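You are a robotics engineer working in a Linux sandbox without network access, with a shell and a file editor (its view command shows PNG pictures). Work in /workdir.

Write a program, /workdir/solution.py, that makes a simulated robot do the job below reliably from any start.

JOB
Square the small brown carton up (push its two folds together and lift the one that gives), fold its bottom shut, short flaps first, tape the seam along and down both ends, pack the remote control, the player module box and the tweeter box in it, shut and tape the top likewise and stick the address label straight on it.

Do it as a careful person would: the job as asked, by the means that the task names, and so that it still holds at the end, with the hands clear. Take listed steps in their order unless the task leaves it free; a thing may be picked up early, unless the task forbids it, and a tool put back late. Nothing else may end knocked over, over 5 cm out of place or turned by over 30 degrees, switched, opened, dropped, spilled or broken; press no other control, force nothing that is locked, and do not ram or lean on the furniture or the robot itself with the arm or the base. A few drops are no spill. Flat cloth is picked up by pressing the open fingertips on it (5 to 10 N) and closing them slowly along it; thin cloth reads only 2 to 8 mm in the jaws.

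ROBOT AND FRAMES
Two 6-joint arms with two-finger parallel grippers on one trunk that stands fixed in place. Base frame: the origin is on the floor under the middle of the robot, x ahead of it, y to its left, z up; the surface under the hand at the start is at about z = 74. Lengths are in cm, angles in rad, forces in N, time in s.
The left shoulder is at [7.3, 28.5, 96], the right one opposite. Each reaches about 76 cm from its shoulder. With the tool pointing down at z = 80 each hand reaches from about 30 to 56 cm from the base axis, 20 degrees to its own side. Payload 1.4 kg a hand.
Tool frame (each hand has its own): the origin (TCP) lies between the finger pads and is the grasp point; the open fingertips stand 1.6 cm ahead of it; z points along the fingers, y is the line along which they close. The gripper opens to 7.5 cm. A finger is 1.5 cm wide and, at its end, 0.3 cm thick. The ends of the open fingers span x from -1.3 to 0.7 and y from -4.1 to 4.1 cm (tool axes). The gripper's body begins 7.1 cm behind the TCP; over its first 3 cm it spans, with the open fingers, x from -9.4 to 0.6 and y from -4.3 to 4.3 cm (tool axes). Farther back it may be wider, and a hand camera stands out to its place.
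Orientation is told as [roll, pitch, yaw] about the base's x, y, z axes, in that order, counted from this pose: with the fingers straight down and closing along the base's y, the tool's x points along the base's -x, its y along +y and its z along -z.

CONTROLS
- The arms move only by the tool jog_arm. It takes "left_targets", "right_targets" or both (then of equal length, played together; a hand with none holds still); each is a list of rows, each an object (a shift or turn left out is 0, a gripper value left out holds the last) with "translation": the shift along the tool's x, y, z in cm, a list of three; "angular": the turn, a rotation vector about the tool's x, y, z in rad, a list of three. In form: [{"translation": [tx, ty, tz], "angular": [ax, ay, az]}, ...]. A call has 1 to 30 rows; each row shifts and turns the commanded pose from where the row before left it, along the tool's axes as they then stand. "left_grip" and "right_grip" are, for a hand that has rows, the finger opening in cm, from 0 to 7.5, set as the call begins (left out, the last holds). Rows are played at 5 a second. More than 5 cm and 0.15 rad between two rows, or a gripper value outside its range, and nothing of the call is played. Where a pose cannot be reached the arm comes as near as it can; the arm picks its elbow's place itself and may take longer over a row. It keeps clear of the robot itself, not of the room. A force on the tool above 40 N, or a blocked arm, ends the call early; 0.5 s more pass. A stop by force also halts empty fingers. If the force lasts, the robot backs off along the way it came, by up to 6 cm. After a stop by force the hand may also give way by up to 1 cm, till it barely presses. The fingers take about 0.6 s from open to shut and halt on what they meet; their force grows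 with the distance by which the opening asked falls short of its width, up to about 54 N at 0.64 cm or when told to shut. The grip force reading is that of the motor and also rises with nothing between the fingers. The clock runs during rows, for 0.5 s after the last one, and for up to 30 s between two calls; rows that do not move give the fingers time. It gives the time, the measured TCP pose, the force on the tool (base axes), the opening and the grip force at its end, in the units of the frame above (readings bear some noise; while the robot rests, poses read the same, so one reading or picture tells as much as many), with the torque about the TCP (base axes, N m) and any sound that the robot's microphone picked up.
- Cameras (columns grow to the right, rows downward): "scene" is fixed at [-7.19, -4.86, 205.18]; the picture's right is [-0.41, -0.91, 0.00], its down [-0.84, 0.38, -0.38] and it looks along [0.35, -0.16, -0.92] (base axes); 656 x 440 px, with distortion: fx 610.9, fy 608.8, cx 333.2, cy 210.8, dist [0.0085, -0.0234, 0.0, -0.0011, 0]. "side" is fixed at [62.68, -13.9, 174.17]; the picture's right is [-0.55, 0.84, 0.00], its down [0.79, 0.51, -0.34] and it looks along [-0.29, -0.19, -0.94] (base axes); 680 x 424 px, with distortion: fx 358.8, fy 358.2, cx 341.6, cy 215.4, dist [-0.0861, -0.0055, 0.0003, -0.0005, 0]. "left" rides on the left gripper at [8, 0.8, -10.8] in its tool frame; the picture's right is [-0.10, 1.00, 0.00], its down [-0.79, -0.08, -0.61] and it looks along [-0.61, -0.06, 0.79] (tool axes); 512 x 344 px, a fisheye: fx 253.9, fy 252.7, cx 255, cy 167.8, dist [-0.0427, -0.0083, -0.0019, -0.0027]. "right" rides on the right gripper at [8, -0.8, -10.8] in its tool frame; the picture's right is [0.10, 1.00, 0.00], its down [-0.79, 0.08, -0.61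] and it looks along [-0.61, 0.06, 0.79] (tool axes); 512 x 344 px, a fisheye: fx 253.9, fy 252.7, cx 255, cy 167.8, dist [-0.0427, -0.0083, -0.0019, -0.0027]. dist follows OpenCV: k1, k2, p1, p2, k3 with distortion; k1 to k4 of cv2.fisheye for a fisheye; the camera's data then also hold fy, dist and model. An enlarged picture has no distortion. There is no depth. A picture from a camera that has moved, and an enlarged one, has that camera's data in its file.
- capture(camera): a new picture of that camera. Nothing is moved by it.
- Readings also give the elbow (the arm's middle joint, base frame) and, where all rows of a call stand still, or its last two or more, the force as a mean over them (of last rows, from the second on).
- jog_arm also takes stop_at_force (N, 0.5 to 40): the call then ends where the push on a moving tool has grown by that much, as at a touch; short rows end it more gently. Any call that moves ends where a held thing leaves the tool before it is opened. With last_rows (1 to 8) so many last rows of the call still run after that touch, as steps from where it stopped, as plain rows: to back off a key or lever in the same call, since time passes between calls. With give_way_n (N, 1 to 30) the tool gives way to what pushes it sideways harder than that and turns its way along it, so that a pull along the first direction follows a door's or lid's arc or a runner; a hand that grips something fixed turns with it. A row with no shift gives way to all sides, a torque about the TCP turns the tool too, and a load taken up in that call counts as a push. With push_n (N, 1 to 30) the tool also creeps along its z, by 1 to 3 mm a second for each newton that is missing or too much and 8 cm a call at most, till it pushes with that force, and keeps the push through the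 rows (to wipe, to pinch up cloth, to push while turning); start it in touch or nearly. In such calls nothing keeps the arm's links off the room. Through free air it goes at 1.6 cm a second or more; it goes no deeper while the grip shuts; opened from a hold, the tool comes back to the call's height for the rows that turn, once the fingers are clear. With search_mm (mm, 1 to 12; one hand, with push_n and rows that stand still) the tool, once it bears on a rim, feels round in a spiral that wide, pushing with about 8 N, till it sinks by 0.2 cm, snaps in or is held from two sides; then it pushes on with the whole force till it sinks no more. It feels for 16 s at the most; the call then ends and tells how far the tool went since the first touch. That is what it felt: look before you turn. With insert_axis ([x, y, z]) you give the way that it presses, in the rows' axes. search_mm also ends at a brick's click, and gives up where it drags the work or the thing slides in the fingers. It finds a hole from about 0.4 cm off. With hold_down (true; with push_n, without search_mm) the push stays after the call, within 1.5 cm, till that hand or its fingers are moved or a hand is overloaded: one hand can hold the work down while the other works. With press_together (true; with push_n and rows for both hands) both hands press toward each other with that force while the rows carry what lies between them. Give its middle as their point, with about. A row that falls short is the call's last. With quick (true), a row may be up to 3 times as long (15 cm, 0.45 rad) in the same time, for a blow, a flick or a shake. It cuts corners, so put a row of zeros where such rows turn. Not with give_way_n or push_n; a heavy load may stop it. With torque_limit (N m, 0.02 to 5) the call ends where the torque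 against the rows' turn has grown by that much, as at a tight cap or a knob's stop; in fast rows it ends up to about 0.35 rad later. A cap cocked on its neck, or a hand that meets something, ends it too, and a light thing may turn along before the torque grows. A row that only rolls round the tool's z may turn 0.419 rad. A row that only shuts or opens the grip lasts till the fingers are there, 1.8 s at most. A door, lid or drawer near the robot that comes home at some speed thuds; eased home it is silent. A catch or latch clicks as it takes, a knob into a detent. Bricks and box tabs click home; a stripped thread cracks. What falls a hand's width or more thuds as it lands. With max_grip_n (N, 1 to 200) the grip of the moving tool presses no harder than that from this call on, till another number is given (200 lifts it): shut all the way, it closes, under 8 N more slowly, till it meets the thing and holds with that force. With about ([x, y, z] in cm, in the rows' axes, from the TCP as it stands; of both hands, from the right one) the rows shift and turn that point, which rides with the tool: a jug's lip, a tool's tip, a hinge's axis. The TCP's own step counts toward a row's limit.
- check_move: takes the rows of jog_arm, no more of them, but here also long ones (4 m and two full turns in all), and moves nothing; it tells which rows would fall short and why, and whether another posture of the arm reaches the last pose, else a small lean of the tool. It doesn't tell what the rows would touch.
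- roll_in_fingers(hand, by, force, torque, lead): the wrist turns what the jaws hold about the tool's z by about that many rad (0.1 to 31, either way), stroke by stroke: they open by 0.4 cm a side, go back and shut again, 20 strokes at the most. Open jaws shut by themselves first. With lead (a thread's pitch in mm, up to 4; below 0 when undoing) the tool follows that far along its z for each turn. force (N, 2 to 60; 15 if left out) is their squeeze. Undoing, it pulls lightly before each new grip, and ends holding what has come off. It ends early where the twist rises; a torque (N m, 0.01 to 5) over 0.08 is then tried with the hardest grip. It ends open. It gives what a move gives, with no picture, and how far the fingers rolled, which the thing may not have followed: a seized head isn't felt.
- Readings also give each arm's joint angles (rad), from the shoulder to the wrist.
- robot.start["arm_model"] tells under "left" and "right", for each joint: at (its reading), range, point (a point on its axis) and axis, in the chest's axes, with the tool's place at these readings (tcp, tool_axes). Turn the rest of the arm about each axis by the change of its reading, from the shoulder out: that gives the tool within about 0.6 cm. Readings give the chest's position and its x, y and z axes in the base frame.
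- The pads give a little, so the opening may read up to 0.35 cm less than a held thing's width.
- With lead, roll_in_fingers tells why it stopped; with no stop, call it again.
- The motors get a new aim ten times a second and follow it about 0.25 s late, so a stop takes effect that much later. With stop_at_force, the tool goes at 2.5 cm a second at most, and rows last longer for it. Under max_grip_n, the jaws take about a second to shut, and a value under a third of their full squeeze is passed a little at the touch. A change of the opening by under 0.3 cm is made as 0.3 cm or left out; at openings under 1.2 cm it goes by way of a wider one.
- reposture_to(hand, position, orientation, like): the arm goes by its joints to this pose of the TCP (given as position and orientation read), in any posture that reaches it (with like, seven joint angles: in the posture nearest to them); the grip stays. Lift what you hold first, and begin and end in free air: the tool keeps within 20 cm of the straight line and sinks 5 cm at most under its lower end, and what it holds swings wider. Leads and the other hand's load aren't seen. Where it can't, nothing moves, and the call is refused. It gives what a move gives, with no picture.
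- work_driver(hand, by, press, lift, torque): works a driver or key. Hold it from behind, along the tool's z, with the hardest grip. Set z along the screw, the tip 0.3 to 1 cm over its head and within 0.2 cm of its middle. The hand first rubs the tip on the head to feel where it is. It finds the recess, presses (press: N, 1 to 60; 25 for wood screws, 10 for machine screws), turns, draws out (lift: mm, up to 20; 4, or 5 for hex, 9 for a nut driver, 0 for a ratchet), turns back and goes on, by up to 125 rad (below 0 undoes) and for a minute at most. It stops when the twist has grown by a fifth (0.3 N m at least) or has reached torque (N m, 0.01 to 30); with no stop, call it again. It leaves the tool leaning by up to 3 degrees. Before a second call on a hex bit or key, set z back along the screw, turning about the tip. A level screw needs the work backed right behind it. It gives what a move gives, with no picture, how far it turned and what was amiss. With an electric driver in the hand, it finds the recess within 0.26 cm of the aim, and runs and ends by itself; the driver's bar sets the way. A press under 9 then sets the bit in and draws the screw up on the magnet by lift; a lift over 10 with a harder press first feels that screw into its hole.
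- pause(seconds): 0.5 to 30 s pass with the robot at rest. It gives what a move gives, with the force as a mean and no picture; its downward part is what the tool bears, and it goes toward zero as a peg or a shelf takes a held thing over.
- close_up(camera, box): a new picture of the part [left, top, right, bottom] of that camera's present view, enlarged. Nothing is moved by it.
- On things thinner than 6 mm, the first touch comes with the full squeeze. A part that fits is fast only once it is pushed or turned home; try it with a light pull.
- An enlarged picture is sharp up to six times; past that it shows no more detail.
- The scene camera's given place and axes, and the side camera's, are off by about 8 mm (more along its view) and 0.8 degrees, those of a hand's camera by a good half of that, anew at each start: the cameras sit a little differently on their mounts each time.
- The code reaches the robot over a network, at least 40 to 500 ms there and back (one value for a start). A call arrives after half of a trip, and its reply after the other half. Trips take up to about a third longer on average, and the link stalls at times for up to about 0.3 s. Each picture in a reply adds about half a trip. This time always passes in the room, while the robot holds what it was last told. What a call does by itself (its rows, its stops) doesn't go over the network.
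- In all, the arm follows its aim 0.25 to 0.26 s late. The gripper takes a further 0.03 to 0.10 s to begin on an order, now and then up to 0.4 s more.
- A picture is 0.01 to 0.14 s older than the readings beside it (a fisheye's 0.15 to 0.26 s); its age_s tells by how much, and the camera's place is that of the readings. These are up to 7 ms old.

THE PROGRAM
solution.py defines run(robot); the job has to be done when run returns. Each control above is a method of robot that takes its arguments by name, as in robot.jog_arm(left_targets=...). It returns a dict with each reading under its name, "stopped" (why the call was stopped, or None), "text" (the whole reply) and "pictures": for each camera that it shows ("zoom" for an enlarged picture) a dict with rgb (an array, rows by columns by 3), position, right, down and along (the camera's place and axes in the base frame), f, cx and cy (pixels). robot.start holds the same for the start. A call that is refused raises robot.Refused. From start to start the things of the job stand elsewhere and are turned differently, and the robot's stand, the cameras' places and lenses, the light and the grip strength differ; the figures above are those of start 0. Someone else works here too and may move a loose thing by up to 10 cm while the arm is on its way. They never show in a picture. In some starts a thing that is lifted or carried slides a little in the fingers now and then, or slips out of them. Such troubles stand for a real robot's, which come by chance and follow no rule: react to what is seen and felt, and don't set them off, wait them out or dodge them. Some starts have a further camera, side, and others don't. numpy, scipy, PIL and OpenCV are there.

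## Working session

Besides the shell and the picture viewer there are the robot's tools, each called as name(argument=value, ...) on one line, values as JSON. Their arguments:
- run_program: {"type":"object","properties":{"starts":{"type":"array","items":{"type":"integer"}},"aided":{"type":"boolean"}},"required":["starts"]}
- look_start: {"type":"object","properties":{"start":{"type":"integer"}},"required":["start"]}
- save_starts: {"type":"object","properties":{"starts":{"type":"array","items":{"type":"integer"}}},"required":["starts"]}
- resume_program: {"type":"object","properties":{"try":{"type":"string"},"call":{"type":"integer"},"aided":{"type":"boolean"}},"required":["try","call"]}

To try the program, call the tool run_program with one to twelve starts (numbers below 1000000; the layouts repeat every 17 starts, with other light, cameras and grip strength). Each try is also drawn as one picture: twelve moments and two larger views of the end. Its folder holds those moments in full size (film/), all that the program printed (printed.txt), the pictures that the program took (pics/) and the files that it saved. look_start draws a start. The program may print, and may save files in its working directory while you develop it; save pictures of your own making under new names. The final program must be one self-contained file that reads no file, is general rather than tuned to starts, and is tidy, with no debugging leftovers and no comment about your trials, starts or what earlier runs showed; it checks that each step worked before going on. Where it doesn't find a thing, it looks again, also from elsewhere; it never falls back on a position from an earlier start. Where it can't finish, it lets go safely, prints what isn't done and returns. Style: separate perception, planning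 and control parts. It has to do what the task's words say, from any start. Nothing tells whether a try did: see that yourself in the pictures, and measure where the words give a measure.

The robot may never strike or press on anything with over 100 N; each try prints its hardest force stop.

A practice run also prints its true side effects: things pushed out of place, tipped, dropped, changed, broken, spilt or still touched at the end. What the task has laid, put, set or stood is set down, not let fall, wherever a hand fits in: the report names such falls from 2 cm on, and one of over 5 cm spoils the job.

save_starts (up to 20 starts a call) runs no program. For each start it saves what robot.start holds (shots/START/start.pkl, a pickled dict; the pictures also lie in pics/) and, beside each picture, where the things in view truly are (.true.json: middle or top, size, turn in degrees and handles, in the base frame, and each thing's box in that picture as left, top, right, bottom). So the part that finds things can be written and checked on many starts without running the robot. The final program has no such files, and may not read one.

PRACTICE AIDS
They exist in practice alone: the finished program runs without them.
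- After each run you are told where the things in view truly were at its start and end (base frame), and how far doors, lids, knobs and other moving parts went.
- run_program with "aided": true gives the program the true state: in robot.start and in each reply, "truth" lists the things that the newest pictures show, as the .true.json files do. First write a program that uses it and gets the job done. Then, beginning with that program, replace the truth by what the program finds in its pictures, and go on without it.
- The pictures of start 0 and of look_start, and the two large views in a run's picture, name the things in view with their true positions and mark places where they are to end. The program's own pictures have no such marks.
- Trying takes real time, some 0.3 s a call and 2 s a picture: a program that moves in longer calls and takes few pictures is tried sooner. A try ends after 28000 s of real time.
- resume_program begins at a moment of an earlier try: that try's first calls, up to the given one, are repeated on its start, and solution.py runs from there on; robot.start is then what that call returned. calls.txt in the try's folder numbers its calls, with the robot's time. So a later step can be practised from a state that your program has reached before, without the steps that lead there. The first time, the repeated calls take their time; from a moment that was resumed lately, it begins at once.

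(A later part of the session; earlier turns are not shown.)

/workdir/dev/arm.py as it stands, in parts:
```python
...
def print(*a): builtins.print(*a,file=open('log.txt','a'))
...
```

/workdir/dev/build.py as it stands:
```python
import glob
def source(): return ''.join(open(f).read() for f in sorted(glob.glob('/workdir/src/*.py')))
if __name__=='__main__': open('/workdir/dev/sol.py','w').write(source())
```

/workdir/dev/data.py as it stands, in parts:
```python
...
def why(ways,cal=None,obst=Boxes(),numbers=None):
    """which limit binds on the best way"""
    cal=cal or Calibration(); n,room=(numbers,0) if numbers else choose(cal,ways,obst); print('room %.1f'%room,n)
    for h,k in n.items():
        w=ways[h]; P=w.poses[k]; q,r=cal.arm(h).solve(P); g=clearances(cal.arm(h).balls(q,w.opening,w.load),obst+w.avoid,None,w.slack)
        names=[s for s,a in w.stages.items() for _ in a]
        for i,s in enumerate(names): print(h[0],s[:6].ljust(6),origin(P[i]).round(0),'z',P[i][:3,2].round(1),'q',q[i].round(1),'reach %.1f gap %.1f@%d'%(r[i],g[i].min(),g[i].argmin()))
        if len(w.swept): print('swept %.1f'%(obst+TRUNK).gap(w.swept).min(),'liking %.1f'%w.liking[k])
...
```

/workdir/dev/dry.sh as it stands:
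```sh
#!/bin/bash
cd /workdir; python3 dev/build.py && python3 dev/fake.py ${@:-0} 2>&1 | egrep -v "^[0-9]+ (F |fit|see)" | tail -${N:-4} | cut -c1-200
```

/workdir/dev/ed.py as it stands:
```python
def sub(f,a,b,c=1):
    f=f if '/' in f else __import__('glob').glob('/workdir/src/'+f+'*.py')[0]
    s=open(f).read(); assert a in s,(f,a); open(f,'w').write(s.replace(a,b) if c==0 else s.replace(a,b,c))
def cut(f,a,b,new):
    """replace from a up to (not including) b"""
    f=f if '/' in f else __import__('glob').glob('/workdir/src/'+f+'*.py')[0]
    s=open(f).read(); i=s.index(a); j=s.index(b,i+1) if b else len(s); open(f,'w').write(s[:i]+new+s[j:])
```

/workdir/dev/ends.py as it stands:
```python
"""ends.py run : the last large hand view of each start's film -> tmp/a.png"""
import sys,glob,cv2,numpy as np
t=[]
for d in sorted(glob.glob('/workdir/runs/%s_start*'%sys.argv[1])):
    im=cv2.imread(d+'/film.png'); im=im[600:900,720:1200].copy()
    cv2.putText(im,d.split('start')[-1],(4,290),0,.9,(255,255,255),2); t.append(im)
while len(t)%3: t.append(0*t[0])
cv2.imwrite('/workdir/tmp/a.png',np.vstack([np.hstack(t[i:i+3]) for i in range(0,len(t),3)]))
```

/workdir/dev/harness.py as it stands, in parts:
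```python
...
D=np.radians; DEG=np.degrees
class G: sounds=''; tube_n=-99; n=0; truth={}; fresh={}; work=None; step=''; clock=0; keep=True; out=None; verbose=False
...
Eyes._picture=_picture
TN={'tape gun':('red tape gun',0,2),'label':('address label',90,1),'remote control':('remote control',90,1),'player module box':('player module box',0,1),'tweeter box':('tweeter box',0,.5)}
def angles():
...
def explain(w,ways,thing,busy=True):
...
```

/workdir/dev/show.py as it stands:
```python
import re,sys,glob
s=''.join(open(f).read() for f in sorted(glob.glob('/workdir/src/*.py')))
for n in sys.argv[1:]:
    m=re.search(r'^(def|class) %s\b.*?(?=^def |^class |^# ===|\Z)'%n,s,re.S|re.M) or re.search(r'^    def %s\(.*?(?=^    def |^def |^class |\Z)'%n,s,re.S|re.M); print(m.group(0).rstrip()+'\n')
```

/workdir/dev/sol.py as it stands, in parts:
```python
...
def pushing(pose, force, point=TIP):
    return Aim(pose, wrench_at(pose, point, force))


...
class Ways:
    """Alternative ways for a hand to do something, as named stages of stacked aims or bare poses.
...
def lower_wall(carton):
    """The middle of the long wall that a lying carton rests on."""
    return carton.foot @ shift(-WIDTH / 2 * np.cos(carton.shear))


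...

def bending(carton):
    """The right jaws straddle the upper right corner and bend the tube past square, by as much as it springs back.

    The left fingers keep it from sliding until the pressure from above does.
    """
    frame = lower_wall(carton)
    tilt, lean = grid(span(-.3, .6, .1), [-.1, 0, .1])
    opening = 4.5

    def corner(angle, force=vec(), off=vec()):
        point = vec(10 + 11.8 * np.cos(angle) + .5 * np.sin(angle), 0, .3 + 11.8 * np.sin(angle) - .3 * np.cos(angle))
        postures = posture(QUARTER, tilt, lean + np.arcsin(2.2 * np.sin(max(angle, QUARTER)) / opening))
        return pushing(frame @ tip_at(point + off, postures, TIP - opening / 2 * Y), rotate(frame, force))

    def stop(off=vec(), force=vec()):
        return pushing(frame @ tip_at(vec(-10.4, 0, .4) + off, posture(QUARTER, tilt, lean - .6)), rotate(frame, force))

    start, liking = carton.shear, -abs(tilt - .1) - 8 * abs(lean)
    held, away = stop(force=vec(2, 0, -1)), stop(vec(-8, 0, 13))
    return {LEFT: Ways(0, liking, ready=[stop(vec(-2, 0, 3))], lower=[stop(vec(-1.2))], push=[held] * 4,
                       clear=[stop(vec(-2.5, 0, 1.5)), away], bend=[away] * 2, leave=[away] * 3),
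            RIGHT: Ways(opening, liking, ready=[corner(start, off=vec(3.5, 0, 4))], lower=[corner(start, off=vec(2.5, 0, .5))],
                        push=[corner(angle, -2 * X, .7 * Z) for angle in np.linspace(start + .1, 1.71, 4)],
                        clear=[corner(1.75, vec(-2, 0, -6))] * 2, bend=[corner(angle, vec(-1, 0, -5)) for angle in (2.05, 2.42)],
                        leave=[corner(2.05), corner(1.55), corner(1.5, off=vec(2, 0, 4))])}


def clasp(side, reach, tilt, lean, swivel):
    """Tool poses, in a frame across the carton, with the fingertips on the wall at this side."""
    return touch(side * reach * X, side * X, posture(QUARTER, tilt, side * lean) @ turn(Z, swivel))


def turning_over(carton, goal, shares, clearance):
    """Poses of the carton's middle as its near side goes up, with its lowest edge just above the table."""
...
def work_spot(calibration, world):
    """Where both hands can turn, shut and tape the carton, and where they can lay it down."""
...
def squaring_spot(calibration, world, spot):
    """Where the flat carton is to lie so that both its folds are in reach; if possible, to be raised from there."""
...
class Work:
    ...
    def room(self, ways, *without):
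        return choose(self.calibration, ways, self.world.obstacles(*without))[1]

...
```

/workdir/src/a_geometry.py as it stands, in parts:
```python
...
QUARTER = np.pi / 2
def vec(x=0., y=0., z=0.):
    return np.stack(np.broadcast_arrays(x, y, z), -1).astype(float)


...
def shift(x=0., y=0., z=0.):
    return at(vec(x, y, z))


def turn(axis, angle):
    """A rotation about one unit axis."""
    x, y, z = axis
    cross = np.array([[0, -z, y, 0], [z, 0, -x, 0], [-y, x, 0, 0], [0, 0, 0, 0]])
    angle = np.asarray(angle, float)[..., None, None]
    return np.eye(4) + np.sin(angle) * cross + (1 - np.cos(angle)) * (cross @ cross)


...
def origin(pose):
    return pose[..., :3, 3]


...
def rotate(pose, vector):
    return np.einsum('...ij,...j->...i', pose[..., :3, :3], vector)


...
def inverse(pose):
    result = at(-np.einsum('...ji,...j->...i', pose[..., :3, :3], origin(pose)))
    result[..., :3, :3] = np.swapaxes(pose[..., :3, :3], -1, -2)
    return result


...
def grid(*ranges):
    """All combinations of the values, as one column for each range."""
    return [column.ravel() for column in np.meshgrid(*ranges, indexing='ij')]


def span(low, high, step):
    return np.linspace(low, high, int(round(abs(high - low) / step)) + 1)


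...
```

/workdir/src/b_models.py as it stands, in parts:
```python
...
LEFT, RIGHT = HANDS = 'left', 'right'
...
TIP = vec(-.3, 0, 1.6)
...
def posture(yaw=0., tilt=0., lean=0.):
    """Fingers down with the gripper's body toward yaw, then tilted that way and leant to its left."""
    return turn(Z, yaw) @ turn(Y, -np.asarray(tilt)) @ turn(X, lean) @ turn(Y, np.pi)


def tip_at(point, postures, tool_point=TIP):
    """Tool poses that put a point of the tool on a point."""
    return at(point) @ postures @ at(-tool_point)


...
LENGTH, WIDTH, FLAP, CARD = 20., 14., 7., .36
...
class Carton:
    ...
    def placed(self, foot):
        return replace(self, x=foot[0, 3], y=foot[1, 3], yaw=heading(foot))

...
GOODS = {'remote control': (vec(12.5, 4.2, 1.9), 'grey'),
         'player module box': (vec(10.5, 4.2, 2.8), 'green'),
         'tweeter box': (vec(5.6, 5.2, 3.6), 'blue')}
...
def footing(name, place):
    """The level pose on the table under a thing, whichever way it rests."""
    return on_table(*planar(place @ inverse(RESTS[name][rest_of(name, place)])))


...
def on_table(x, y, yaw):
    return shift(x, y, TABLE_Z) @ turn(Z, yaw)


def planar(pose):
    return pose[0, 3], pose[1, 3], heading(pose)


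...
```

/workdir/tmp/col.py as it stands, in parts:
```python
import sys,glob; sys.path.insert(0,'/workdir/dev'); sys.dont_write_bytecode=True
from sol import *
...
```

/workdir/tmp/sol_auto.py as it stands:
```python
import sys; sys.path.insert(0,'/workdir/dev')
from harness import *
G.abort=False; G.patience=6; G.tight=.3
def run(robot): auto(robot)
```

```bash
cd /workdir && cat > tmp/b300.py <<'EOF'
import sys; sys.path.insert(0,'/workdir/dev')
from harness import *
G.out=sys.stdout
n,w,t=pickle.load(open('/workdir/runs/081_start215/state_room.pkl','rb')); G.work=w
W=w.world
print({k:planar(p) for k,p in W.places.items()})
w.spot,w.bed=work_spot(w.calibration,W); goal=squaring_spot(w.calibration,W,w.spot)
print('spot',planar(w.spot)*[1,1,57.3],'goal',planar(goal)*[1,1,57.3], 'lower wall',origin(lower_wall(W.carton.placed(goal))))
W.places['remote control']=on_table(12.2,-77.2,0)@inverse(footing('remote control',W.places['remote control']))@W.places['remote control']
W.places['player module box']=on_table(-5.8,-68.6,0)@inverse(footing('player module box',W.places['player module box']))@W.places['player module box']
c=replace(W.carton,shear=D(30)).placed(on_table(45,-.7,D(-108))@shift(WIDTH/2*np.cos(D(30)))); W.carton=c
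print(origin(lower_wall(c)))
ways=bending(c)
print('room all',w.room(ways,'carton'),'no goods',w.room(ways,'carton',*GOODS),explain(w,ways,'carton',False))
for o in GOODS: print(o,w.room(ways,'carton',*GOODS.keys()-{o}))
EOF
python3 tmp/b300.py; head -30 runs/081_start215/log.txt | cut -c1-150
```

```text
{'leaflet': (np.float64(41.89527952549619), np.float64(-49.79743171363284), np.float64(-2.1583060606551197)), 'tape gun': (np.float64(10.729198550941357), np.float64(-55.16489557606737), np.float64(-0.528296183098542)), 'label': (np.float64(63.008594776958), np.float64(-1.9598470584105538), np.float64(-0.4964800972589349)), 'remote control': (np.float64(55.7692059166164), np.float64(-10.0656500572375), np.float64(-0.8235341118437907)), 'player module box': (np.float64(39.85723999679776), np.float64(-0.46344782651646627), np.float64(-0.790806585051081)), 'tweeter box': (np.float64(55.09614208775661), np.float64(10.349375467003103), np.float64(0.7645044750541192))}
0 == survey t=0 cpu=1
29 == room t=38 cpu=10
31 siding play r [40 -1] [-6 -69] 0s
49 held play [-0.1 -0] 0.00 [-0.7 -0.3 0.5]
52 siding remo r [56 -10] [9 -78] 0s
70 held remo [-0 0] 0.00 [-0.6 -0.5 0.4]
82 displace [2.8 1.5 0] 0.00
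97 displace [2.2 -0.1 0] 0.00
103 == square t=164 cpu=43
133 == up1 t=206 cpu=46
151 == seal1 t=234 cpu=49
303 held tape [0 0.2] 2.00 [-0.8 0 0.4]
315 done r.rr.r.s [39.5 -13.9 11.9] y-91 r90
315 == about1 t=452 cpu=74
354 == seal2 t=508 cpu=83
406 displace [0.7 1.9 0] 1.79
415 held tape [0 0.2] 3.00 [-0.9 -0.1 0.5]
427 done r.rr.r.s [40.1 -12 11.9] y92 r90
427 == up2 t=619 cpu=96
458 == pack1 t=667 cpu=102
480 see remot [-0.7 -0.5 0.3]
508 == pack2 t=729 cpu=121
556 == pack3 t=778 cpu=129
566 see tweet [-0.1 -0.1 5.4]
570 see tweet [-0.1 -0.1 5.5]
570 siding twee l [55 10] [43 6] 1s
575 see tweet [-0.2 0.3 6.4]
584 held twee [0.1 1.1] -7.00 [0.6 -0.1 -0.7]
585 held twee [0 0] -0.00 [0.6 -0.1 -0.7]
587 held twee [0 0] 0.00 [0.6 -0.2 -0.7]Traceback (most recent call last):
  File "/workdir/tmp/b300.py", line 8, in <module>
    print('spot',planar(w.spot)*[1,1,57.3],'goal',planar(goal)*[1,1,57.3], 'lower wall',origin(lower_wall(W.carton.placed(goal))))
                 ~~~~~~~~~~~~~~^~~~~~~~~~~
TypeError: can't multiply sequence by non-int of type 'list'
```

```bash
cd /workdir && sed -i "s/planar(w.spot)\*/np.array(planar(w.spot))*/; s/planar(goal)\*/np.array(planar(goal))*/; /^print({k/d" tmp/b300.py && python3 tmp/b300.py
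```

```text
spot [ 40. -14. -90.] goal [ 44. -14. -90.] lower wall [44. -7. 74.]
[45.  -0.7 74. ]
room all -3.6649749755859373 no goods -3.6649749755859373 l:obst:clear7@33
remote control -3.6649749755859373
player module box -3.6649749755859373
tweeter box -3.6649749755859373
```

```bash
cd /workdir && cat > tmp/lay.py <<'EOF'
import sys,glob; sys.path.insert(0,'/workdir/dev')
from harness import *
G.out=sys.stdout
out={}
for f in sorted(glob.glob('/workdir/runs/0[78]*/state_room.pkl'))[::-1]:
    L=int(f.split('start')[1].split('/')[0])%17
    if L in out: continue
    n,w,t=pickle.load(open(f,'rb')); W=w.world
    w.spot,w.bed=work_spot(w.calibration,W); goal=squaring_spot(w.calibration,W,w.spot); out[L]=(w,goal)
    print(L,f.split('/')[-2],np.array(planar(w.spot))*[1,1,57.3],np.array(planar(goal))*[1,1,57.3])
pickle.dump(out,open('/workdir/tmp/layouts.pkl','wb'))
EOF
python3 tmp/lay.py | sort -n; cat > tmp/bm.py <<'EOF'
import sys,collections; sys.path.insert(0,'/workdir/dev')
from harness import *
G.out=sys.stdout
tot=0
for L,(w,goal) in sorted(pickle.load(open('/workdir/tmp/layouts.pkl','rb')).items()):
    G.work=w; rng=np.random.default_rng(L); why=collections.Counter(); bad=0; t=time.process_time()
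    for k in range(16):
        d=rng.uniform(-1,1,3)*[6,3,.33]
        w.world.carton=c=replace(w.world.carton,shear=.5).placed(goal@shift(d[0]-2.5,d[1])@turn(Z,d[2])); ways=bending(c)
        if w.room(ways,'carton',*GOODS)<-1.5:
            bad+=1; p=w.world.places; w.world.places={k:v for k,v in p.items() if k not in GOODS}; why[explain(w,ways,'carton',False).split('/')[0]]+=1; w.world.places=p
    tot+=bad; print(L,bad,dict(why),'%.2f'%((time.process_time()-t)/16))
print(tot)
EOF
python3 tmp/bm.py; python3 dev/show.py choose Ways posture backing_off
```

```text
0 078_start68 [ 40. -18. -95.] [  42.6  -20.5 -100. ]
1 081_start103 [ 40. -14. -90.] [ 43.  -14.3 -95. ]
2 077_start70 [ 40. -14. -90.] [  41.4   -0.  -100. ]
3 078_start71 [ 40. -18. -95.] [ 43.5 -24.3 -95. ]
4 081_start106 [ 40. -22. -95.] [  34.6  -25.3 -130. ]
5 081_start209 [ 36. -12. -85.] [  35.8   -7.  -125. ]
6 078_start74 [ 38. -22. -95.] [  35.6  -31.9 -115. ]
7 081_start211 [ 38. -22. -95.] [  31.9  -28.  -115. ]
8 081_start212 [ 38. -22. -95.] [  33.7  -26.3 -125. ]
9 077_start77 [ 40. -16. -90.] [ 42.6  -7.4 -80. ]
10 081_start214 [ 40. -14. -90.] [  41.3  -18.3 -100. ]
11 081_start215 [ 40. -14. -90.] [ 44. -14. -90.]
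12 077_start63 [ 40. -16. -90.] [  40.1   -7.8 -105. ]
13 081_start200 [ 40. -18. -95.] [ 42.3 -14.2 -95. ]
14 081_start201 [ 40. -18. -90.] [ 43.  -18.3 -95. ]
15 081_start202 [ 34. -24. -90.] [ 30.1 -14.3 -85. ]
16 078_start84 [ 40. -14. -90.] [ 42.7  -6.2 -95. ]
0 1 {'l:obst:clear7@33': 1} 0.06
1 1 {'l:obst:clear7@33': 1} 0.07
2 0 {} 0.06
3 0 {} 0.06
4 4 {'l:reach:clear7@0': 4} 0.06
5 3 {'l:obst:clear7@33': 1, 'l:reach:clear7@0': 2} 0.06
6 1 {'l:reach:clear7@0': 1} 0.06
7 1 {'r:self:lower1@9': 1} 0.06
8 2 {'l:reach:clear7@0': 2} 0.05
9 0 {} 0.06
10 0 {} 0.06
11 0 {} 0.06
12 1 {'l:obst:lower1@10': 1} 0.06
13 0 {} 0.07
14 0 {} 0.06
15 1 {'l:obst:clear7@33': 1} 0.07
16 5 {'l:obst:clear7@33': 5} 0.08
20
def choose(calibration, ways, obstacles, others=None):
    """The number of the best way for each hand, and the least room that these leave."""
    rated = {hand: rate(calibration.arm(hand), options, obstacles, others) for hand, options in ways.items()}
    swept = min((obstacles + TRUNK).gap(options.swept).min(initial=AMPLE) for options in ways.values())
    if len(rated) == 1:
        (hand, (numbers, room, _)), = rated.items()
        return {hand: numbers[0]}, min(room[0], swept)
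    (left, left_room, left_balls), (right, right_room, right_balls) = rated[LEFT], rated[RIGHT]
    gaps = arm_gaps(left_balls[:, None], right_balls[None], np.minimum(FINGER_SLACK, 1.5))
    room = np.minimum(np.minimum(left_room[:, None], right_room), gaps.min((2, 3)) - .5)
    i, j = peak(worth(room) + (ways[LEFT].liking[left] + np.minimum(left_room, 1))[:, None]
                + ways[RIGHT].liking[right] + np.minimum(right_room, 1))
    return {LEFT: left[i], RIGHT: right[j]}, min(room[i, j], swept)

class Ways:
    """Alternative ways for a hand to do something, as named stages of stacked aims or bare poses.

    Besides the room, the arm has to avoid some parts of the thing that it works on.
    The swept points are those that this thing passes through. The hand may bear a weight at a point of the tool.
    """

    def __init__(self, opening, liking, avoid=Boxes(), swept=np.zeros((0, 3)), load=None, slack=FINGER_SLACK, borne=(TIP, vec()), **stages):
        self.opening, self.avoid, self.swept, self.load, self.slack = opening, avoid, swept, load, slack
        self.stages = {name: as_aims(way) for name, way in stages.items()}
        aims = [aim for way in self.stages.values() for aim in way]
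        self.poses = np.stack(np.broadcast_arrays(*(aim.pose for aim in aims)), 1)
        self.wrenches = np.stack([np.broadcast_to(aim.wrench, (len(self.poses), 6)) for aim in aims], 1) + wrench_at(self.poses, *borne)
        self.liking = np.broadcast_to(liking, len(self.poses))

    def stage(self, name, number):
        count = len(self.poses)
        return [Aim(np.broadcast_to(aim.pose, (count, 4, 4))[number], np.broadcast_to(aim.wrench, (count, 6))[number])
                for aim in self.stages[name]]

def posture(yaw=0., tilt=0., lean=0.):
    """Fingers down with the gripper's body toward yaw, then tilted that way and leant to its left."""
    return turn(Z, yaw) @ turn(Y, -np.asarray(tilt)) @ turn(X, lean) @ turn(Y, np.pi)

def backing_off(hand, pose, opening):
    """The hand draws back and up from what it touches."""
    back, up = grid([0, 2.5, 5], [2, 5])
    return {hand: Ways(opening, .6 * back + .1 * up, leave=[raised(pose @ shift(z=-back), up)])}
```

```bash
cd /workdir && python3 - <<'EOF'
import sys; sys.path.insert(0,'dev')
from ed import *
cut('d2',"def bending(carton):","def clasp",'''def bending(carton):
    """The right jaws straddle the upper right corner and bend the tube past square, by as much as it springs back.

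    The left fingers keep it from sliding until the pressure from above does.
    """
    frame, start, opening = lower_wall(carton), carton.shear, 4.5

    def bender(tilt, lean):
        def corner(angle, force=vec(), off=vec()):
            point = vec(10 + 11.8 * np.cos(angle) + .5 * np.sin(angle), 0, .3 + 11.8 * np.sin(angle) - .3 * np.cos(angle))
            postures = posture(QUARTER, tilt, lean + np.arcsin(2.2 * np.sin(max(angle, QUARTER)) / opening))
            return pushing(frame @ tip_at(point + off, postures, TIP - opening / 2 * Y), rotate(frame, force))

        return Ways(opening, -abs(tilt - .1) - 8 * abs(lean),
                    ready=[corner(start, off=vec(3.5, 0, 4))], lower=[corner(start, off=vec(2.5, 0, .5))],
                    push=[corner(angle, -2 * X, .7 * Z) for angle in np.linspace(start + .1, 1.71, 4)],
                    clear=[corner(1.75, vec(-2, 0, -6))] * 2, bend=[corner(angle, vec(-1, 0, -5)) for angle in (2.05, 2.42)],
                    leave=[corner(2.05), corner(1.55), corner(1.5, off=vec(2, 0, 4))])

    def stopper(tilt, lean, yaw, onward, upright):
        def stop(off=vec(), force=vec(), straighter=0):
            return pushing(frame @ tip_at(vec(-10.4, 0, .4) + off, posture(QUARTER + yaw, tilt, lean - .6 + straighter)), rotate(frame, force))

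        held, away = stop(force=vec(2, 0, -1)), stop(vec(-8, onward, 13), straighter=upright)
        return Ways(0, -abs(tilt - .1) - 8 * abs(lean) - 3 * abs(yaw) - onward / 20 - upright / 2,
                    ready=[stop(vec(-2, 0, 3))], lower=[stop(vec(-1.2))], push=[held] * 4,
                    clear=[stop(vec(-2.5, 0, 1.5)), away], bend=[away] * 2, leave=[away] * 3)

    tilts, leans = span(-.3, .6, .1), [-.1, 0, .1]
    return {LEFT: stopper(*grid(tilts[::2], leans, [-.4, 0, .4], [0, 6], [0, .5])), RIGHT: bender(*grid(tilts, leans))}


''')
EOF
python3 dev/build.py && python3 tmp/bm.py; python3 dev/show.py rate tip_at worth
```

```text
0 0 {} 0.08
1 0 {} 0.09
2 0 {} 0.08
3 0 {} 0.08
4 1 {'l:reach:clear7@0': 1} 0.06
5 0 {} 0.06
6 0 {} 0.06
7 1 {'r:self:lower1@9': 1} 0.08
8 0 {} 0.06
9 0 {} 0.09
10 0 {} 0.08
11 0 {} 0.08
12 1 {'l:obst:clear6@6': 1} 0.08
13 0 {} 0.08
14 0 {} 0.08
15 0 {} 0.09
16 0 {} 0.09
3
def rate(arm, ways, obstacles, others):
    """The ways within reach, best first: their numbers, their least room and the arm's balls."""
    joints, room = arm.solve(ways.poses)
    room = room.min(1, initial=AMPLE)
    numbers = np.argsort(-worth(room) - ways.liking)[:np.clip(np.sum(room > -.5), 10, 300)]
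    lead = (1 + FLEX) * deflection(arm.hand, joints[numbers], ways.wrenches[numbers])
    balls = arm.balls(joints[numbers], ways.opening, ways.load, lead)
    room = np.minimum(room[numbers], clearances(balls, obstacles, others, ways.slack, ways.avoid).min((1, 2)))
    order = np.argsort(-worth(room) - ways.liking[numbers])[:16]
    return numbers[order], room[order], balls[order]

def tip_at(point, postures, tool_point=TIP):
    """Tool poses that put a point of the tool on a point."""
    return at(point) @ postures @ at(-tool_point)

def worth(room):
    """Room is worth the more the scarcer it is."""
    return room + 4 * np.minimum(room, .7)
```

```bash
cd /workdir && python3 - <<'EOF'
import sys; sys.path.insert(0,'dev')
from ed import *
sub('d2',"""            return pushing(frame @ tip_at(vec(-10.4, 0, .4) + off, posture(QUARTER + yaw, tilt, lean - .6 + straighter)), rotate(frame, force))
""","""            postures = posture(QUARTER + yaw, tilt, lean - .6 + straighter)
            return pushing(frame @ tip_at(vec(-10.4, 0, .4) + off, postures), rotate(frame, force))
""")
EOF
python3 dev/build.py && cp tmp/sol_auto.py solution.py && dev/dry.sh 2>&1 | tail -2
```

```text
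369 == clear t=960 cpu=61
370 == end t=962 cpu=62
```

run_program(starts=[300,301,305,312,313,314,315,316,317,318,319,321], aided=true)

```text
start 300: the program ran to its end; ended at 1348 s after 1006 calls; force stops 0; side effects: none; picture: runs/083_start300/film.png
truly, at the start (base frame, cm): remote control middle [55.8, -10.2, 74.9], turned 41.0 degrees; small brown carton inside top [30.2, -15.6, 81.3], turned -138.0 degrees; player module box middle [39.9, -0.5, 75.4], turned 134.0 degrees; tweeter box middle [55.5, 10.3, 75.8], turned -46.0 degrees; address label middle [63.5, -2.1, 81.5], turned -119.0 degrees; small brown carton front top flap middle [38.7, -24.9, 74.2], turned to 0.0 degrees (shut 90.0, open 0.0); small brown carton back top flap middle [28.3, -34.4, 75.1], turned to 0.0 degrees (shut 90.0, open 0.0); small brown carton left top flap middle [40.6, -22.6, 74.8], turned to 0.0 degrees (shut 90.0, open 0.0); small brown carton back wall middle [22.7, -28.2, 75.1], turned to 178.0 degrees (shut 90.0, open 0.0); small brown carton left wall middle [35.2, -16.7, 74.8], turned to 2.0 degrees (shut 90.0, open 0.0); small brown carton left bottom flap middle [29.8, -10.8, 74.8], turned to 0.0 degrees (shut 90.0, open 0.0); small brown carton front bottom flap middle [27.4, -12.5, 74.2], turned to 0.0 degrees (shut 90.0, open 0.0); small brown carton back bottom flap middle [17.0, -22.0, 75.1], turned to 0.0 degrees (shut 90.0, open 0.0); carton leaflet middle [49.6, -54.7, 87.3], turned -124.0 degrees; red tape gun middle [10.7, -55.0, 76.9], turned -30.0 degrees; label feeder middle [66.3, -3.7, 77.7], turned -119.0 degrees
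truly, at the end (base frame, cm): small brown carton middle [47.0, -13.9, 79.0], turned -92.0 degrees; address label middle [36.2, -13.5, 84.0], turned 180.0 degrees; small brown carton back top flap middle [36.2, -13.7, 83.8], turned to 90.3 degrees (shut 90.0, open 0.0); small brown carton right top flap middle [39.6, -20.3, 83.4], turned to 90.0 degrees (shut 90.0, open 0.0); small brown carton front top flap middle [43.4, -13.8, 83.8], turned to 90.3 degrees (shut 90.0, open 0.0); small brown carton back wall middle [32.6, -13.6, 79.0], turned to 90.6 degrees (shut 90.0, open 0.0); small brown carton left top flap middle [40.0, -7.1, 83.4], turned to 90.0 degrees (shut 90.0, open 0.0); small brown carton right wall middle [39.5, -23.9, 79.0], turned to 89.4 degrees (shut 90.0, open 0.0); small brown carton back bottom flap middle [36.2, -13.7, 74.2], turned to 90.0 degrees (shut 90.0, open 0.0); small brown carton left wall middle [40.1, -3.5, 79.0], turned to 89.4 degrees (shut 90.0, open 0.0)
truly, parts that move: small brown carton front top flap turns from 90 (shut) to 0 (open) degrees: 0 at the start, 0 to 90.3 on the way, 90.3 at the end; small brown carton back top flap turns from 90 (shut) to 0 (open) degrees: 0 at the start, -12.1 to 90.3 on the way, 90.3 at the end; small brown carton left top flap turns from 90 (shut) to 0 (open) degrees: 0 at the start, 0 to 115.5 on the way, 90 at the end; small brown carton back wall turns from 90 (shut) to 0 (open) degrees: 178 at the start, 45 to 178 on the way, 90.6 at the end; small brown carton left wall turns from 90 (shut) to 0 (open) degrees: 2 at the start, 2 to 135 on the way, 89.4 at the end; small brown carton left bottom flap turns from 90 (shut) to 0 (open) degrees: 0 at the start, 0 to 130.6 on the way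, 89.7 at the end; small brown carton front bottom flap turns from 90 (shut) to 0 (open) degrees: 0 at the start, -0.6 to 90.4 on the way, 90 at the end; small brown carton back bottom flap turns from 90 (shut) to 0 (open) degrees: 0 at the start, -11.8 to 90.4 on the way, 90 at the end

start 301: the program ran to its end; ended at 1429 s after 969 calls; force stops 0; side effects: none; picture: runs/083_start301/film.png
truly, at the start (base frame, cm): remote control middle [46.0, 34.4, 74.9], turned -169.0 degrees; small brown carton inside top [45.6, 2.7, 81.3], turned -110.0 degrees; player module box middle [35.8, 23.0, 75.4], turned 163.0 degrees; tweeter box middle [35.5, 35.7, 75.8], turned 145.0 degrees; address label middle [55.7, 22.3, 81.5], turned -79.0 degrees; small brown carton back bottom flap middle [37.0, -9.1, 75.1], turned to 0.0 degrees (shut 90.0, open 0.0); small brown carton front bottom flap middle [41.7, 4.1, 74.2], turned to 0.0 degrees (shut 90.0, open 0.0); small brown carton left bottom flap middle [43.1, 6.8, 74.8], turned to 0.0 degrees (shut 90.0, open 0.0); small brown carton back wall middle [44.9, -11.9, 75.1], turned to 178.0 degrees (shut 90.0, open 0.0); label feeder middle [58.9, 22.9, 77.7], turned -79.0 degrees; small brown carton left wall middle [50.6, 4.1, 74.8], turned to 2.0 degrees (shut 90.0, open 0.0); small brown carton back top flap middle [52.8, -14.7, 75.1], turned to 0.0 degrees (shut 90.0, open 0.0); small brown carton front top flap middle [57.5, -1.6, 74.2], turned to 0.0 degrees (shut 90.0, open 0.0); small brown carton left top flap middle [58.2, 1.4, 74.8], turned to 0.0 degrees (shut 90.0, open 0.0)
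truly, at the end (base frame, cm): small brown carton middle [47.5, -14.7, 79.0], turned -92.0 degrees; address label middle [37.0, -14.2, 84.0], turned 178.0 degrees; small brown carton back top flap middle [36.7, -14.5, 83.8], turned to 90.3 degrees (shut 90.0, open 0.0); small brown carton right top flap middle [40.1, -21.1, 83.4], turned to 90.0 degrees (shut 90.0, open 0.0); small brown carton front top flap middle [43.9, -14.6, 83.8], turned to 90.3 degrees (shut 90.0, open 0.0); small brown carton back wall middle [33.1, -14.3, 79.0], turned to 90.4 degrees (shut 90.0, open 0.0); small brown carton left top flap middle [40.5, -7.9, 83.4], turned to 90.0 degrees (shut 90.0, open 0.0); small brown carton right wall middle [40.0, -24.7, 79.0], turned to 89.6 degrees (shut 90.0, open 0.0); small brown carton left wall middle [40.6, -4.3, 79.0], turned to 89.6 degrees (shut 90.0, open 0.0); red tape gun middle [40.0, -47.6, 76.9], turned 33.0 degrees; label feeder middle [58.9, 22.9, 77.7], turned -79.0 degrees
truly, parts that move: small brown carton back bottom flap turns from 90 (shut) to 0 (open) degrees: 0 at the start, -12.9 to 90.4 on the way, 90 at the end; small brown carton front bottom flap turns from 90 (shut) to 0 (open) degrees: 0 at the start, -0.4 to 90.4 on the way, 90 at the end; small brown carton left bottom flap turns from 90 (shut) to 0 (open) degrees: 0 at the start, 0 to 129.6 on the way, 89.7 at the end; small brown carton back wall turns from 90 (shut) to 0 (open) degrees: 178 at the start, 45 to 178 on the way, 90.4 at the end; small brown carton left wall turns from 90 (shut) to 0 (open) degrees: 2 at the start, 2 to 135 on the way, 89.6 at the end; small brown carton back top flap turns from 90 (shut) to 0 (open) degrees: 0 at the start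, -11.7 to 90.4 on the way, 90.3 at the end; small brown carton front top flap turns from 90 (shut) to 0 (open) degrees: 0 at the start, -0.9 to 90.4 on the way, 90.3 at the end; small brown carton left top flap turns from 90 (shut) to 0 (open) degrees: 0 at the start, 0 to 118 on the way, 90 at the end

start 305: the program ran to its end; ended at 1649 s after 957 calls; force stops 1, the hardest at 40 N; side effects: none; picture: runs/083_start305/film.png
truly, at the start (base frame, cm): remote control middle [40.1, -1.9, 74.9], turned 40.0 degrees; small brown carton inside top [34.9, -20.3, 81.3], turned -136.0 degrees; player module box middle [53.9, 10.1, 75.4], turned 80.0 degrees; tweeter box middle [48.0, 0.9, 75.8], turned 153.0 degrees; address label middle [60.7, -3.6, 81.5], turned -117.0 degrees; small brown carton front top flap middle [43.6, -29.3, 74.2], turned to 0.0 degrees (shut 90.0, open 0.0); small brown carton left top flap middle [45.5, -26.9, 74.8], turned to 0.0 degrees (shut 90.0, open 0.0); carton leaflet middle [51.7, -44.9, 87.3], turned -139.0 degrees; small brown carton left wall middle [39.9, -21.2, 74.8], turned to 2.0 degrees (shut 90.0, open 0.0); small brown carton back top flap middle [33.6, -39.1, 75.1], turned to 0.0 degrees (shut 90.0, open 0.0); small brown carton back wall middle [27.8, -33.1, 75.1], turned to 178.0 degrees (shut 90.0, open 0.0); small brown carton left bottom flap middle [34.4, -15.5, 74.8], turned to 0.0 degrees (shut 90.0, open 0.0); small brown carton front bottom flap middle [31.9, -17.3, 74.2], turned to 0.0 degrees (shut 90.0, open 0.0); small brown carton back bottom flap middle [21.9, -27.1, 75.1], turned to 0.0 degrees (shut 90.0, open 0.0); label feeder middle [63.6, -5.1, 77.7], turned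 -117.0 degrees; red tape gun middle [5.5, -47.1, 76.9], turned -27.0 degrees
truly, at the end (base frame, cm): small brown carton middle [47.0, -13.9, 79.0], turned -91.0 degrees; address label middle [36.2, -14.0, 84.0], turned -179.0 degrees; small brown carton back top flap middle [36.2, -13.9, 83.8], turned to 90.3 degrees (shut 90.0, open 0.0); small brown carton right top flap middle [39.7, -20.5, 83.4], turned to 90.0 degrees (shut 90.0, open 0.0); small brown carton front top flap middle [43.4, -13.8, 83.8], turned to 90.3 degrees (shut 90.0, open 0.0); small brown carton back wall middle [32.6, -13.9, 79.0], turned to 90.8 degrees (shut 90.0, open 0.0); small brown carton left top flap middle [39.9, -7.3, 83.4], turned to 90.0 degrees (shut 90.0, open 0.0); small brown carton right wall middle [39.7, -24.1, 79.0], turned to 89.2 degrees (shut 90.0, open 0.0); small brown carton left wall middle [39.9, -3.7, 79.0], turned to 89.2 degrees (shut 90.0, open 0.0); carton leaflet middle [51.7, -44.9, 87.3], turned -139.0 degrees; label feeder middle [63.6, -5.1, 77.7], turned -117.0 degrees
truly, parts that move: small brown carton front top flap turns from 90 (shut) to 0 (open) degrees: 0 at the start, -0.4 to 90.4 on the way, 90.3 at the end; small brown carton left top flap turns from 90 (shut) to 0 (open) degrees: 0 at the start, 0 to 115.6 on the way, 90 at the end; small brown carton left wall turns from 90 (shut) to 0 (open) degrees: 2 at the start, 2 to 135 on the way, 89.2 at the end; small brown carton back top flap turns from 90 (shut) to 0 (open) degrees: 0 at the start, -11.8 to 90.4 on the way, 90.3 at the end; small brown carton back wall turns from 90 (shut) to 0 (open) degrees: 178 at the start, 45 to 178 on the way, 90.8 at the end; small brown carton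 left bottom flap turns from 90 (shut) to 0 (open) degrees: 0 at the start, 0 to 129.8 on the way, 89.7 at the end; small brown carton front bottom flap turns from 90 (shut) to 0 (open) degrees: 0 at the start, -1.2 to 90.4 on the way, 90 at the end; small brown carton back bottom flap turns from 90 (shut) to 0 (open) degrees: 0 at the start, -12 to 90.4 on the way, 90 at the end

start 312: the program ran to its end; ended at 1720 s after 1012 calls; force stops 0; side effects: none; picture: runs/083_start312/film.png
truly, at the start (base frame, cm): small brown carton middle [45.6, -33.5, 74.2], turned -144.0 degrees; remote control middle [55.9, -9.8, 74.9], turned -47.0 degrees; small brown carton inside top [43.1, -30.1, 81.3], turned -144.0 degrees; player module box middle [51.8, -1.0, 75.4], turned 76.0 degrees; tweeter box middle [69.8, -5.8, 75.8], turned -41.0 degrees; address label middle [60.3, -17.1, 81.5], turned -156.0 degrees; small brown carton back bottom flap middle [29.3, -34.8, 75.1], turned to 0.0 degrees (shut 90.0, open 0.0); small brown carton front bottom flap middle [40.7, -26.7, 74.2], turned to 0.0 degrees (shut 90.0, open 0.0); small brown carton left bottom flap middle [43.4, -25.3, 74.8], turned to 0.0 degrees (shut 90.0, open 0.0); small brown carton back wall middle [34.2, -41.7, 75.1], turned to 178.0 degrees (shut 90.0, open 0.0); small brown carton left wall middle [48.0, -31.8, 74.8], turned to 2.0 degrees (shut 90.0, open 0.0); small brown carton back top flap middle [39.0, -48.5, 75.1], turned to 0.0 degrees (shut 90.0, open 0.0); small brown carton front top flap middle [50.4, -40.3, 74.2], turned to 0.0 degrees (shut 90.0, open 0.0); small brown carton left top flap middle [52.7, -38.3, 74.8], turned to 0.0 degrees (shut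 90.0, open 0.0); label feeder middle [61.6, -20.1, 77.7], turned -156.0 degrees; red tape gun middle [9.7, -53.8, 76.9], turned -66.0 degrees
truly, at the end (base frame, cm): small brown carton middle [47.1, -23.8, 79.0], turned -103.0 degrees; address label middle [36.8, -21.4, 84.0], turned 169.0 degrees; small brown carton back top flap middle [36.5, -21.5, 83.8], turned to 90.3 degrees (shut 90.0, open 0.0); small brown carton right top flap middle [38.6, -28.8, 83.4], turned to 90.0 degrees (shut 90.0, open 0.0); small brown carton front top flap middle [43.6, -23.1, 83.8], turned to 90.3 degrees (shut 90.0, open 0.0); small brown carton back wall middle [33.0, -20.8, 79.0], turned to 90.3 degrees (shut 90.0, open 0.0); small brown carton left top flap middle [41.5, -15.8, 83.4], turned to 90.0 degrees (shut 90.0, open 0.0); small brown carton right wall middle [37.8, -32.2, 79.0], turned to 89.7 degrees (shut 90.0, open 0.0); small brown carton left wall middle [42.3, -12.4, 79.0], turned to 89.7 degrees (shut 90.0, open 0.0); label feeder middle [61.6, -20.1, 77.7], turned -156.0 degrees; red tape gun middle [9.2, -54.3, 76.9], turned -14.0 degrees
truly, parts that move: small brown carton back bottom flap turns from 90 (shut) to 0 (open) degrees: 0 at the start, -10.3 to 90.4 on the way, 90 at the end; small brown carton front bottom flap turns from 90 (shut) to 0 (open) degrees: 0 at the start, -0.5 to 90.4 on the way, 90 at the end; small brown carton left bottom flap turns from 90 (shut) to 0 (open) degrees: 0 at the start, 0 to 129.4 on the way, 89.7 at the end; small brown carton back wall turns from 90 (shut) to 0 (open) degrees: 178 at the start, 45 to 178 on the way, 90.3 at the end; small brown carton left wall turns from 90 (shut) to 0 (open) degrees: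 2 at the start, 2 to 135 on the way, 89.7 at the end; small brown carton back top flap turns from 90 (shut) to 0 (open) degrees: 0 at the start, -11.6 to 90.3 on the way, 90.3 at the end; small brown carton front top flap turns from 90 (shut) to 0 (open) degrees: 0 at the start, -0.4 to 90.4 on the way, 90.3 at the end; small brown carton left top flap turns from 90 (shut) to 0 (open) degrees: 0 at the start, 0 to 119.5 on the way, 90 at the end

start 313: the program ran to its end; ended at 1150 s after 744 calls; force stops 0; side effects: none; picture: runs/083_start313/film.png
truly, at the start (base frame, cm): small brown carton middle [23.8, -21.7, 74.2], turned -123.0 degrees; remote control middle [48.5, -17.2, 74.9], turned -143.0 degrees; small brown carton inside top [20.3, -19.4, 81.3], turned -123.0 degrees; player module box middle [49.4, 7.7, 75.4], turned -43.0 degrees; tweeter box middle [33.3, -6.3, 75.8], turned 35.0 degrees; address label middle [52.7, -6.1, 81.5], turned -136.0 degrees; small brown carton left top flap middle [32.2, -23.6, 74.8], turned to 0.0 degrees (shut 90.0, open 0.0); small brown carton front top flap middle [30.9, -26.3, 74.2], turned to 0.0 degrees (shut 90.0, open 0.0); carton leaflet middle [50.6, -45.7, 87.3], turned -127.0 degrees; small brown carton back top flap middle [23.2, -38.0, 75.1], turned to 0.0 degrees (shut 90.0, open 0.0); small brown carton left wall middle [25.5, -19.2, 74.8], turned to 2.0 degrees (shut 90.0, open 0.0); small brown carton left bottom flap middle [18.8, -14.9, 74.8], turned to 0.0 degrees (shut 90.0, open 0.0); small brown carton front bottom flap middle [16.8, -17.2, 74.2], turned to 0.0 degrees (shut 90.0, open 0.0); small brown carton back wall middle [16.2, -33.5, 75.1], turned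 to 178.0 degrees (shut 90.0, open 0.0); label feeder middle [55.0, -8.5, 77.7], turned -136.0 degrees; small brown carton back bottom flap middle [9.2, -28.9, 75.1], turned to 0.0 degrees (shut 90.0, open 0.0)
truly, at the end (base frame, cm): small brown carton middle [28.4, -21.0, 79.0], turned 85.0 degrees; remote control middle [72.0, -4.5, 74.9], turned -139.0 degrees; small brown carton inside top [35.5, -21.6, 74.8], turned 85.0 degrees; player module box middle [26.9, -65.1, 75.4], turned -29.0 degrees; tweeter box middle [35.7, 3.2, 75.8], turned -121.0 degrees; address label middle [52.3, -6.4, 81.5], turned -135.0 degrees; small brown carton back top flap middle [42.7, -22.1, 87.4], turned to 0.3 degrees (shut 90.0, open 0.0); small brown carton right top flap middle [36.4, -11.4, 87.0], turned to -0.1 degrees (shut 90.0, open 0.0); label feeder middle [54.6, -8.7, 77.7], turned -135.0 degrees; small brown carton back wall middle [42.7, -22.1, 79.0], turned to 90.5 degrees (shut 90.0, open 0.0); small brown carton front top flap middle [28.4, -21.0, 87.4], turned to 0.2 degrees (shut 90.0, open 0.0); small brown carton left top flap middle [34.7, -31.6, 87.0], turned to 1.2 degrees (shut 90.0, open 0.0); small brown carton right wall middle [36.4, -11.4, 79.0], turned to 89.5 degrees (shut 90.0, open 0.0); small brown carton right bottom flap middle [36.1, -15.0, 74.6], turned to 89.9 degrees (shut 90.0, open 0.0); small brown carton back bottom flap middle [39.1, -21.8, 74.2], turned to 90.3 degrees (shut 90.0, open 0.0); small brown carton left wall middle [34.7, -31.7, 79.0], turned to 89.5 degrees (shut 90.0, open 0.0)
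truly, parts that move: small brown carton left top flap turns from 90 (shut) to 0 (open) degrees: 0 at the start, 0 to 10.8 on the way, 1.2 at the end; small brown carton front top flap turns from 90 (shut) to 0 (open) degrees: 0 at the start, -0.7 to 3.1 on the way, 0.2 at the end; small brown carton back top flap turns from 90 (shut) to 0 (open) degrees: 0 at the start, -12.1 to 3.3 on the way, 0.3 at the end; small brown carton left wall turns from 90 (shut) to 0 (open) degrees: 2 at the start, 2 to 135 on the way, 89.5 at the end; small brown carton left bottom flap turns from 90 (shut) to 0 (open) degrees: 0 at the start, 0 to 129.1 on the way, 89.9 at the end; small brown carton front bottom flap turns from 90 (shut) to 0 (open) degrees: 0 at the start, -0.9 to 90.3 on the way, 90.3 at the end; small brown carton back wall turns from 90 (shut) to 0 (open) degrees: 178 at the start, 45 to 178 on the way, 90.5 at the end; small brown carton back bottom flap turns from 90 (shut) to 0 (open) degrees: 0 at the start, -11 to 90.4 on the way, 90.3 at the end

start 314: the program ran to its end; ended at 1795 s after 937 calls; force stops 0; side effects: none; picture: runs/083_start314/film.png
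truly, at the start (base frame, cm): remote control middle [42.3, 6.7, 74.9], turned 12.0 degrees; small brown carton inside top [33.4, -24.7, 81.3], turned -150.0 degrees; player module box middle [31.7, -5.5, 75.4], turned -50.0 degrees; tweeter box middle [48.3, -6.5, 75.8], turned -124.0 degrees; address label middle [56.2, -11.2, 81.5], turned -117.0 degrees; small brown carton left bottom flap middle [34.1, -19.9, 74.8], turned to 0.0 degrees (shut 90.0, open 0.0); small brown carton front bottom flap middle [31.3, -21.1, 74.2], turned to 0.0 degrees (shut 90.0, open 0.0); small brown carton left wall middle [38.1, -26.9, 74.8], turned to 2.0 degrees (shut 90.0, open 0.0); small brown carton back bottom flap middle [19.2, -28.0, 75.1], turned to 0.0 degrees (shut 90.0, open 0.0); small brown carton back wall middle [23.3, -35.3, 75.1], turned to 178.0 degrees (shut 90.0, open 0.0); small brown carton left top flap middle [42.0, -33.8, 74.8], turned to 0.0 degrees (shut 90.0, open 0.0); small brown carton right bottom flap middle [16.7, -29.9, 74.4], turned to -0.0 degrees (shut 90.0, open 0.0); small brown carton front top flap middle [39.6, -35.7, 74.2], turned to 0.0 degrees (shut 90.0, open 0.0); small brown carton right wall middle [20.7, -36.8, 74.4], turned to 2.0 degrees (shut 90.0, open 0.0); small brown carton back top flap middle [27.5, -42.6, 75.1], turned to 0.0 degrees (shut 90.0, open 0.0); small brown carton right top flap middle [24.7, -43.7, 74.4], turned to -0.0 degrees (shut 90.0, open 0.0)
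truly, at the end (base frame, cm): small brown carton middle [43.3, -18.6, 79.0], turned -96.0 degrees; address label middle [32.6, -17.3, 84.0], turned 174.0 degrees; small brown carton back top flap middle [32.5, -17.4, 83.8], turned to 90.3 degrees (shut 90.0, open 0.0); small brown carton right top flap middle [35.4, -24.4, 83.4], turned to 90.0 degrees (shut 90.0, open 0.0); small brown carton front top flap middle [39.7, -18.2, 83.8], turned to 90.3 degrees (shut 90.0, open 0.0); small brown carton back wall middle [29.0, -17.0, 79.0], turned to 90.3 degrees (shut 90.0, open 0.0); small brown carton left top flap middle [36.9, -11.2, 83.4], turned to 90.0 degrees (shut 90.0, open 0.0); small brown carton right wall middle [35.0, -27.9, 79.0], turned to 89.7 degrees (shut 90.0, open 0.0); small brown carton back bottom flap middle [32.5, -17.4, 74.2], turned to 90.0 degrees (shut 90.0, open 0.0); small brown carton left wall middle [37.2, -7.7, 79.0], turned to 89.7 degrees (shut 90.0, open 0.0); small brown carton front bottom flap middle [39.7, -18.2, 74.2], turned to 90.0 degrees (shut 90.0, open 0.0); label feeder middle [59.1, -12.7, 77.7], turned -117.0 degrees; carton leaflet middle [43.5, -59.0, 87.3], turned -128.0 degrees
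truly, parts that move: small brown carton left bottom flap turns from 90 (shut) to 0 (open) degrees: 0 at the start, -0.8 to 126 on the way, 89.7 at the end; small brown carton front bottom flap turns from 90 (shut) to 0 (open) degrees: 0 at the start, -1.3 to 90.3 on the way, 90 at the end; small brown carton left wall turns from 90 (shut) to 0 (open) degrees: 2 at the start, 2 to 135 on the way, 89.7 at the end; small brown carton back bottom flap turns from 90 (shut) to 0 (open) degrees: 0 at the start, -10.4 to 90.4 on the way, 90 at the end; small brown carton back wall turns from 90 (shut) to 0 (open) degrees: 178 at the start, 45 to 178 on the way, 90.3 at the end; small brown carton left top flap turns from 90 (shut) to 0 (open) degrees: 0 at the start, 0 to 106.9 on the way, 90 at the end; small brown carton right bottom flap turns from 90 (shut) to 0 (open) degrees: -0 at the start, -1.1 to 121.1 on the way, 89.7 at the end; small brown carton front top flap turns from 90 (shut) to 0 (open) degrees: 0 at the start, -0.3 to 90.4 on the way, 90.3 at the end

start 315: the program ran to its end; ended at 1358 s after 1024 calls; force stops 0; side effects: none; picture: runs/083_start315/film.png
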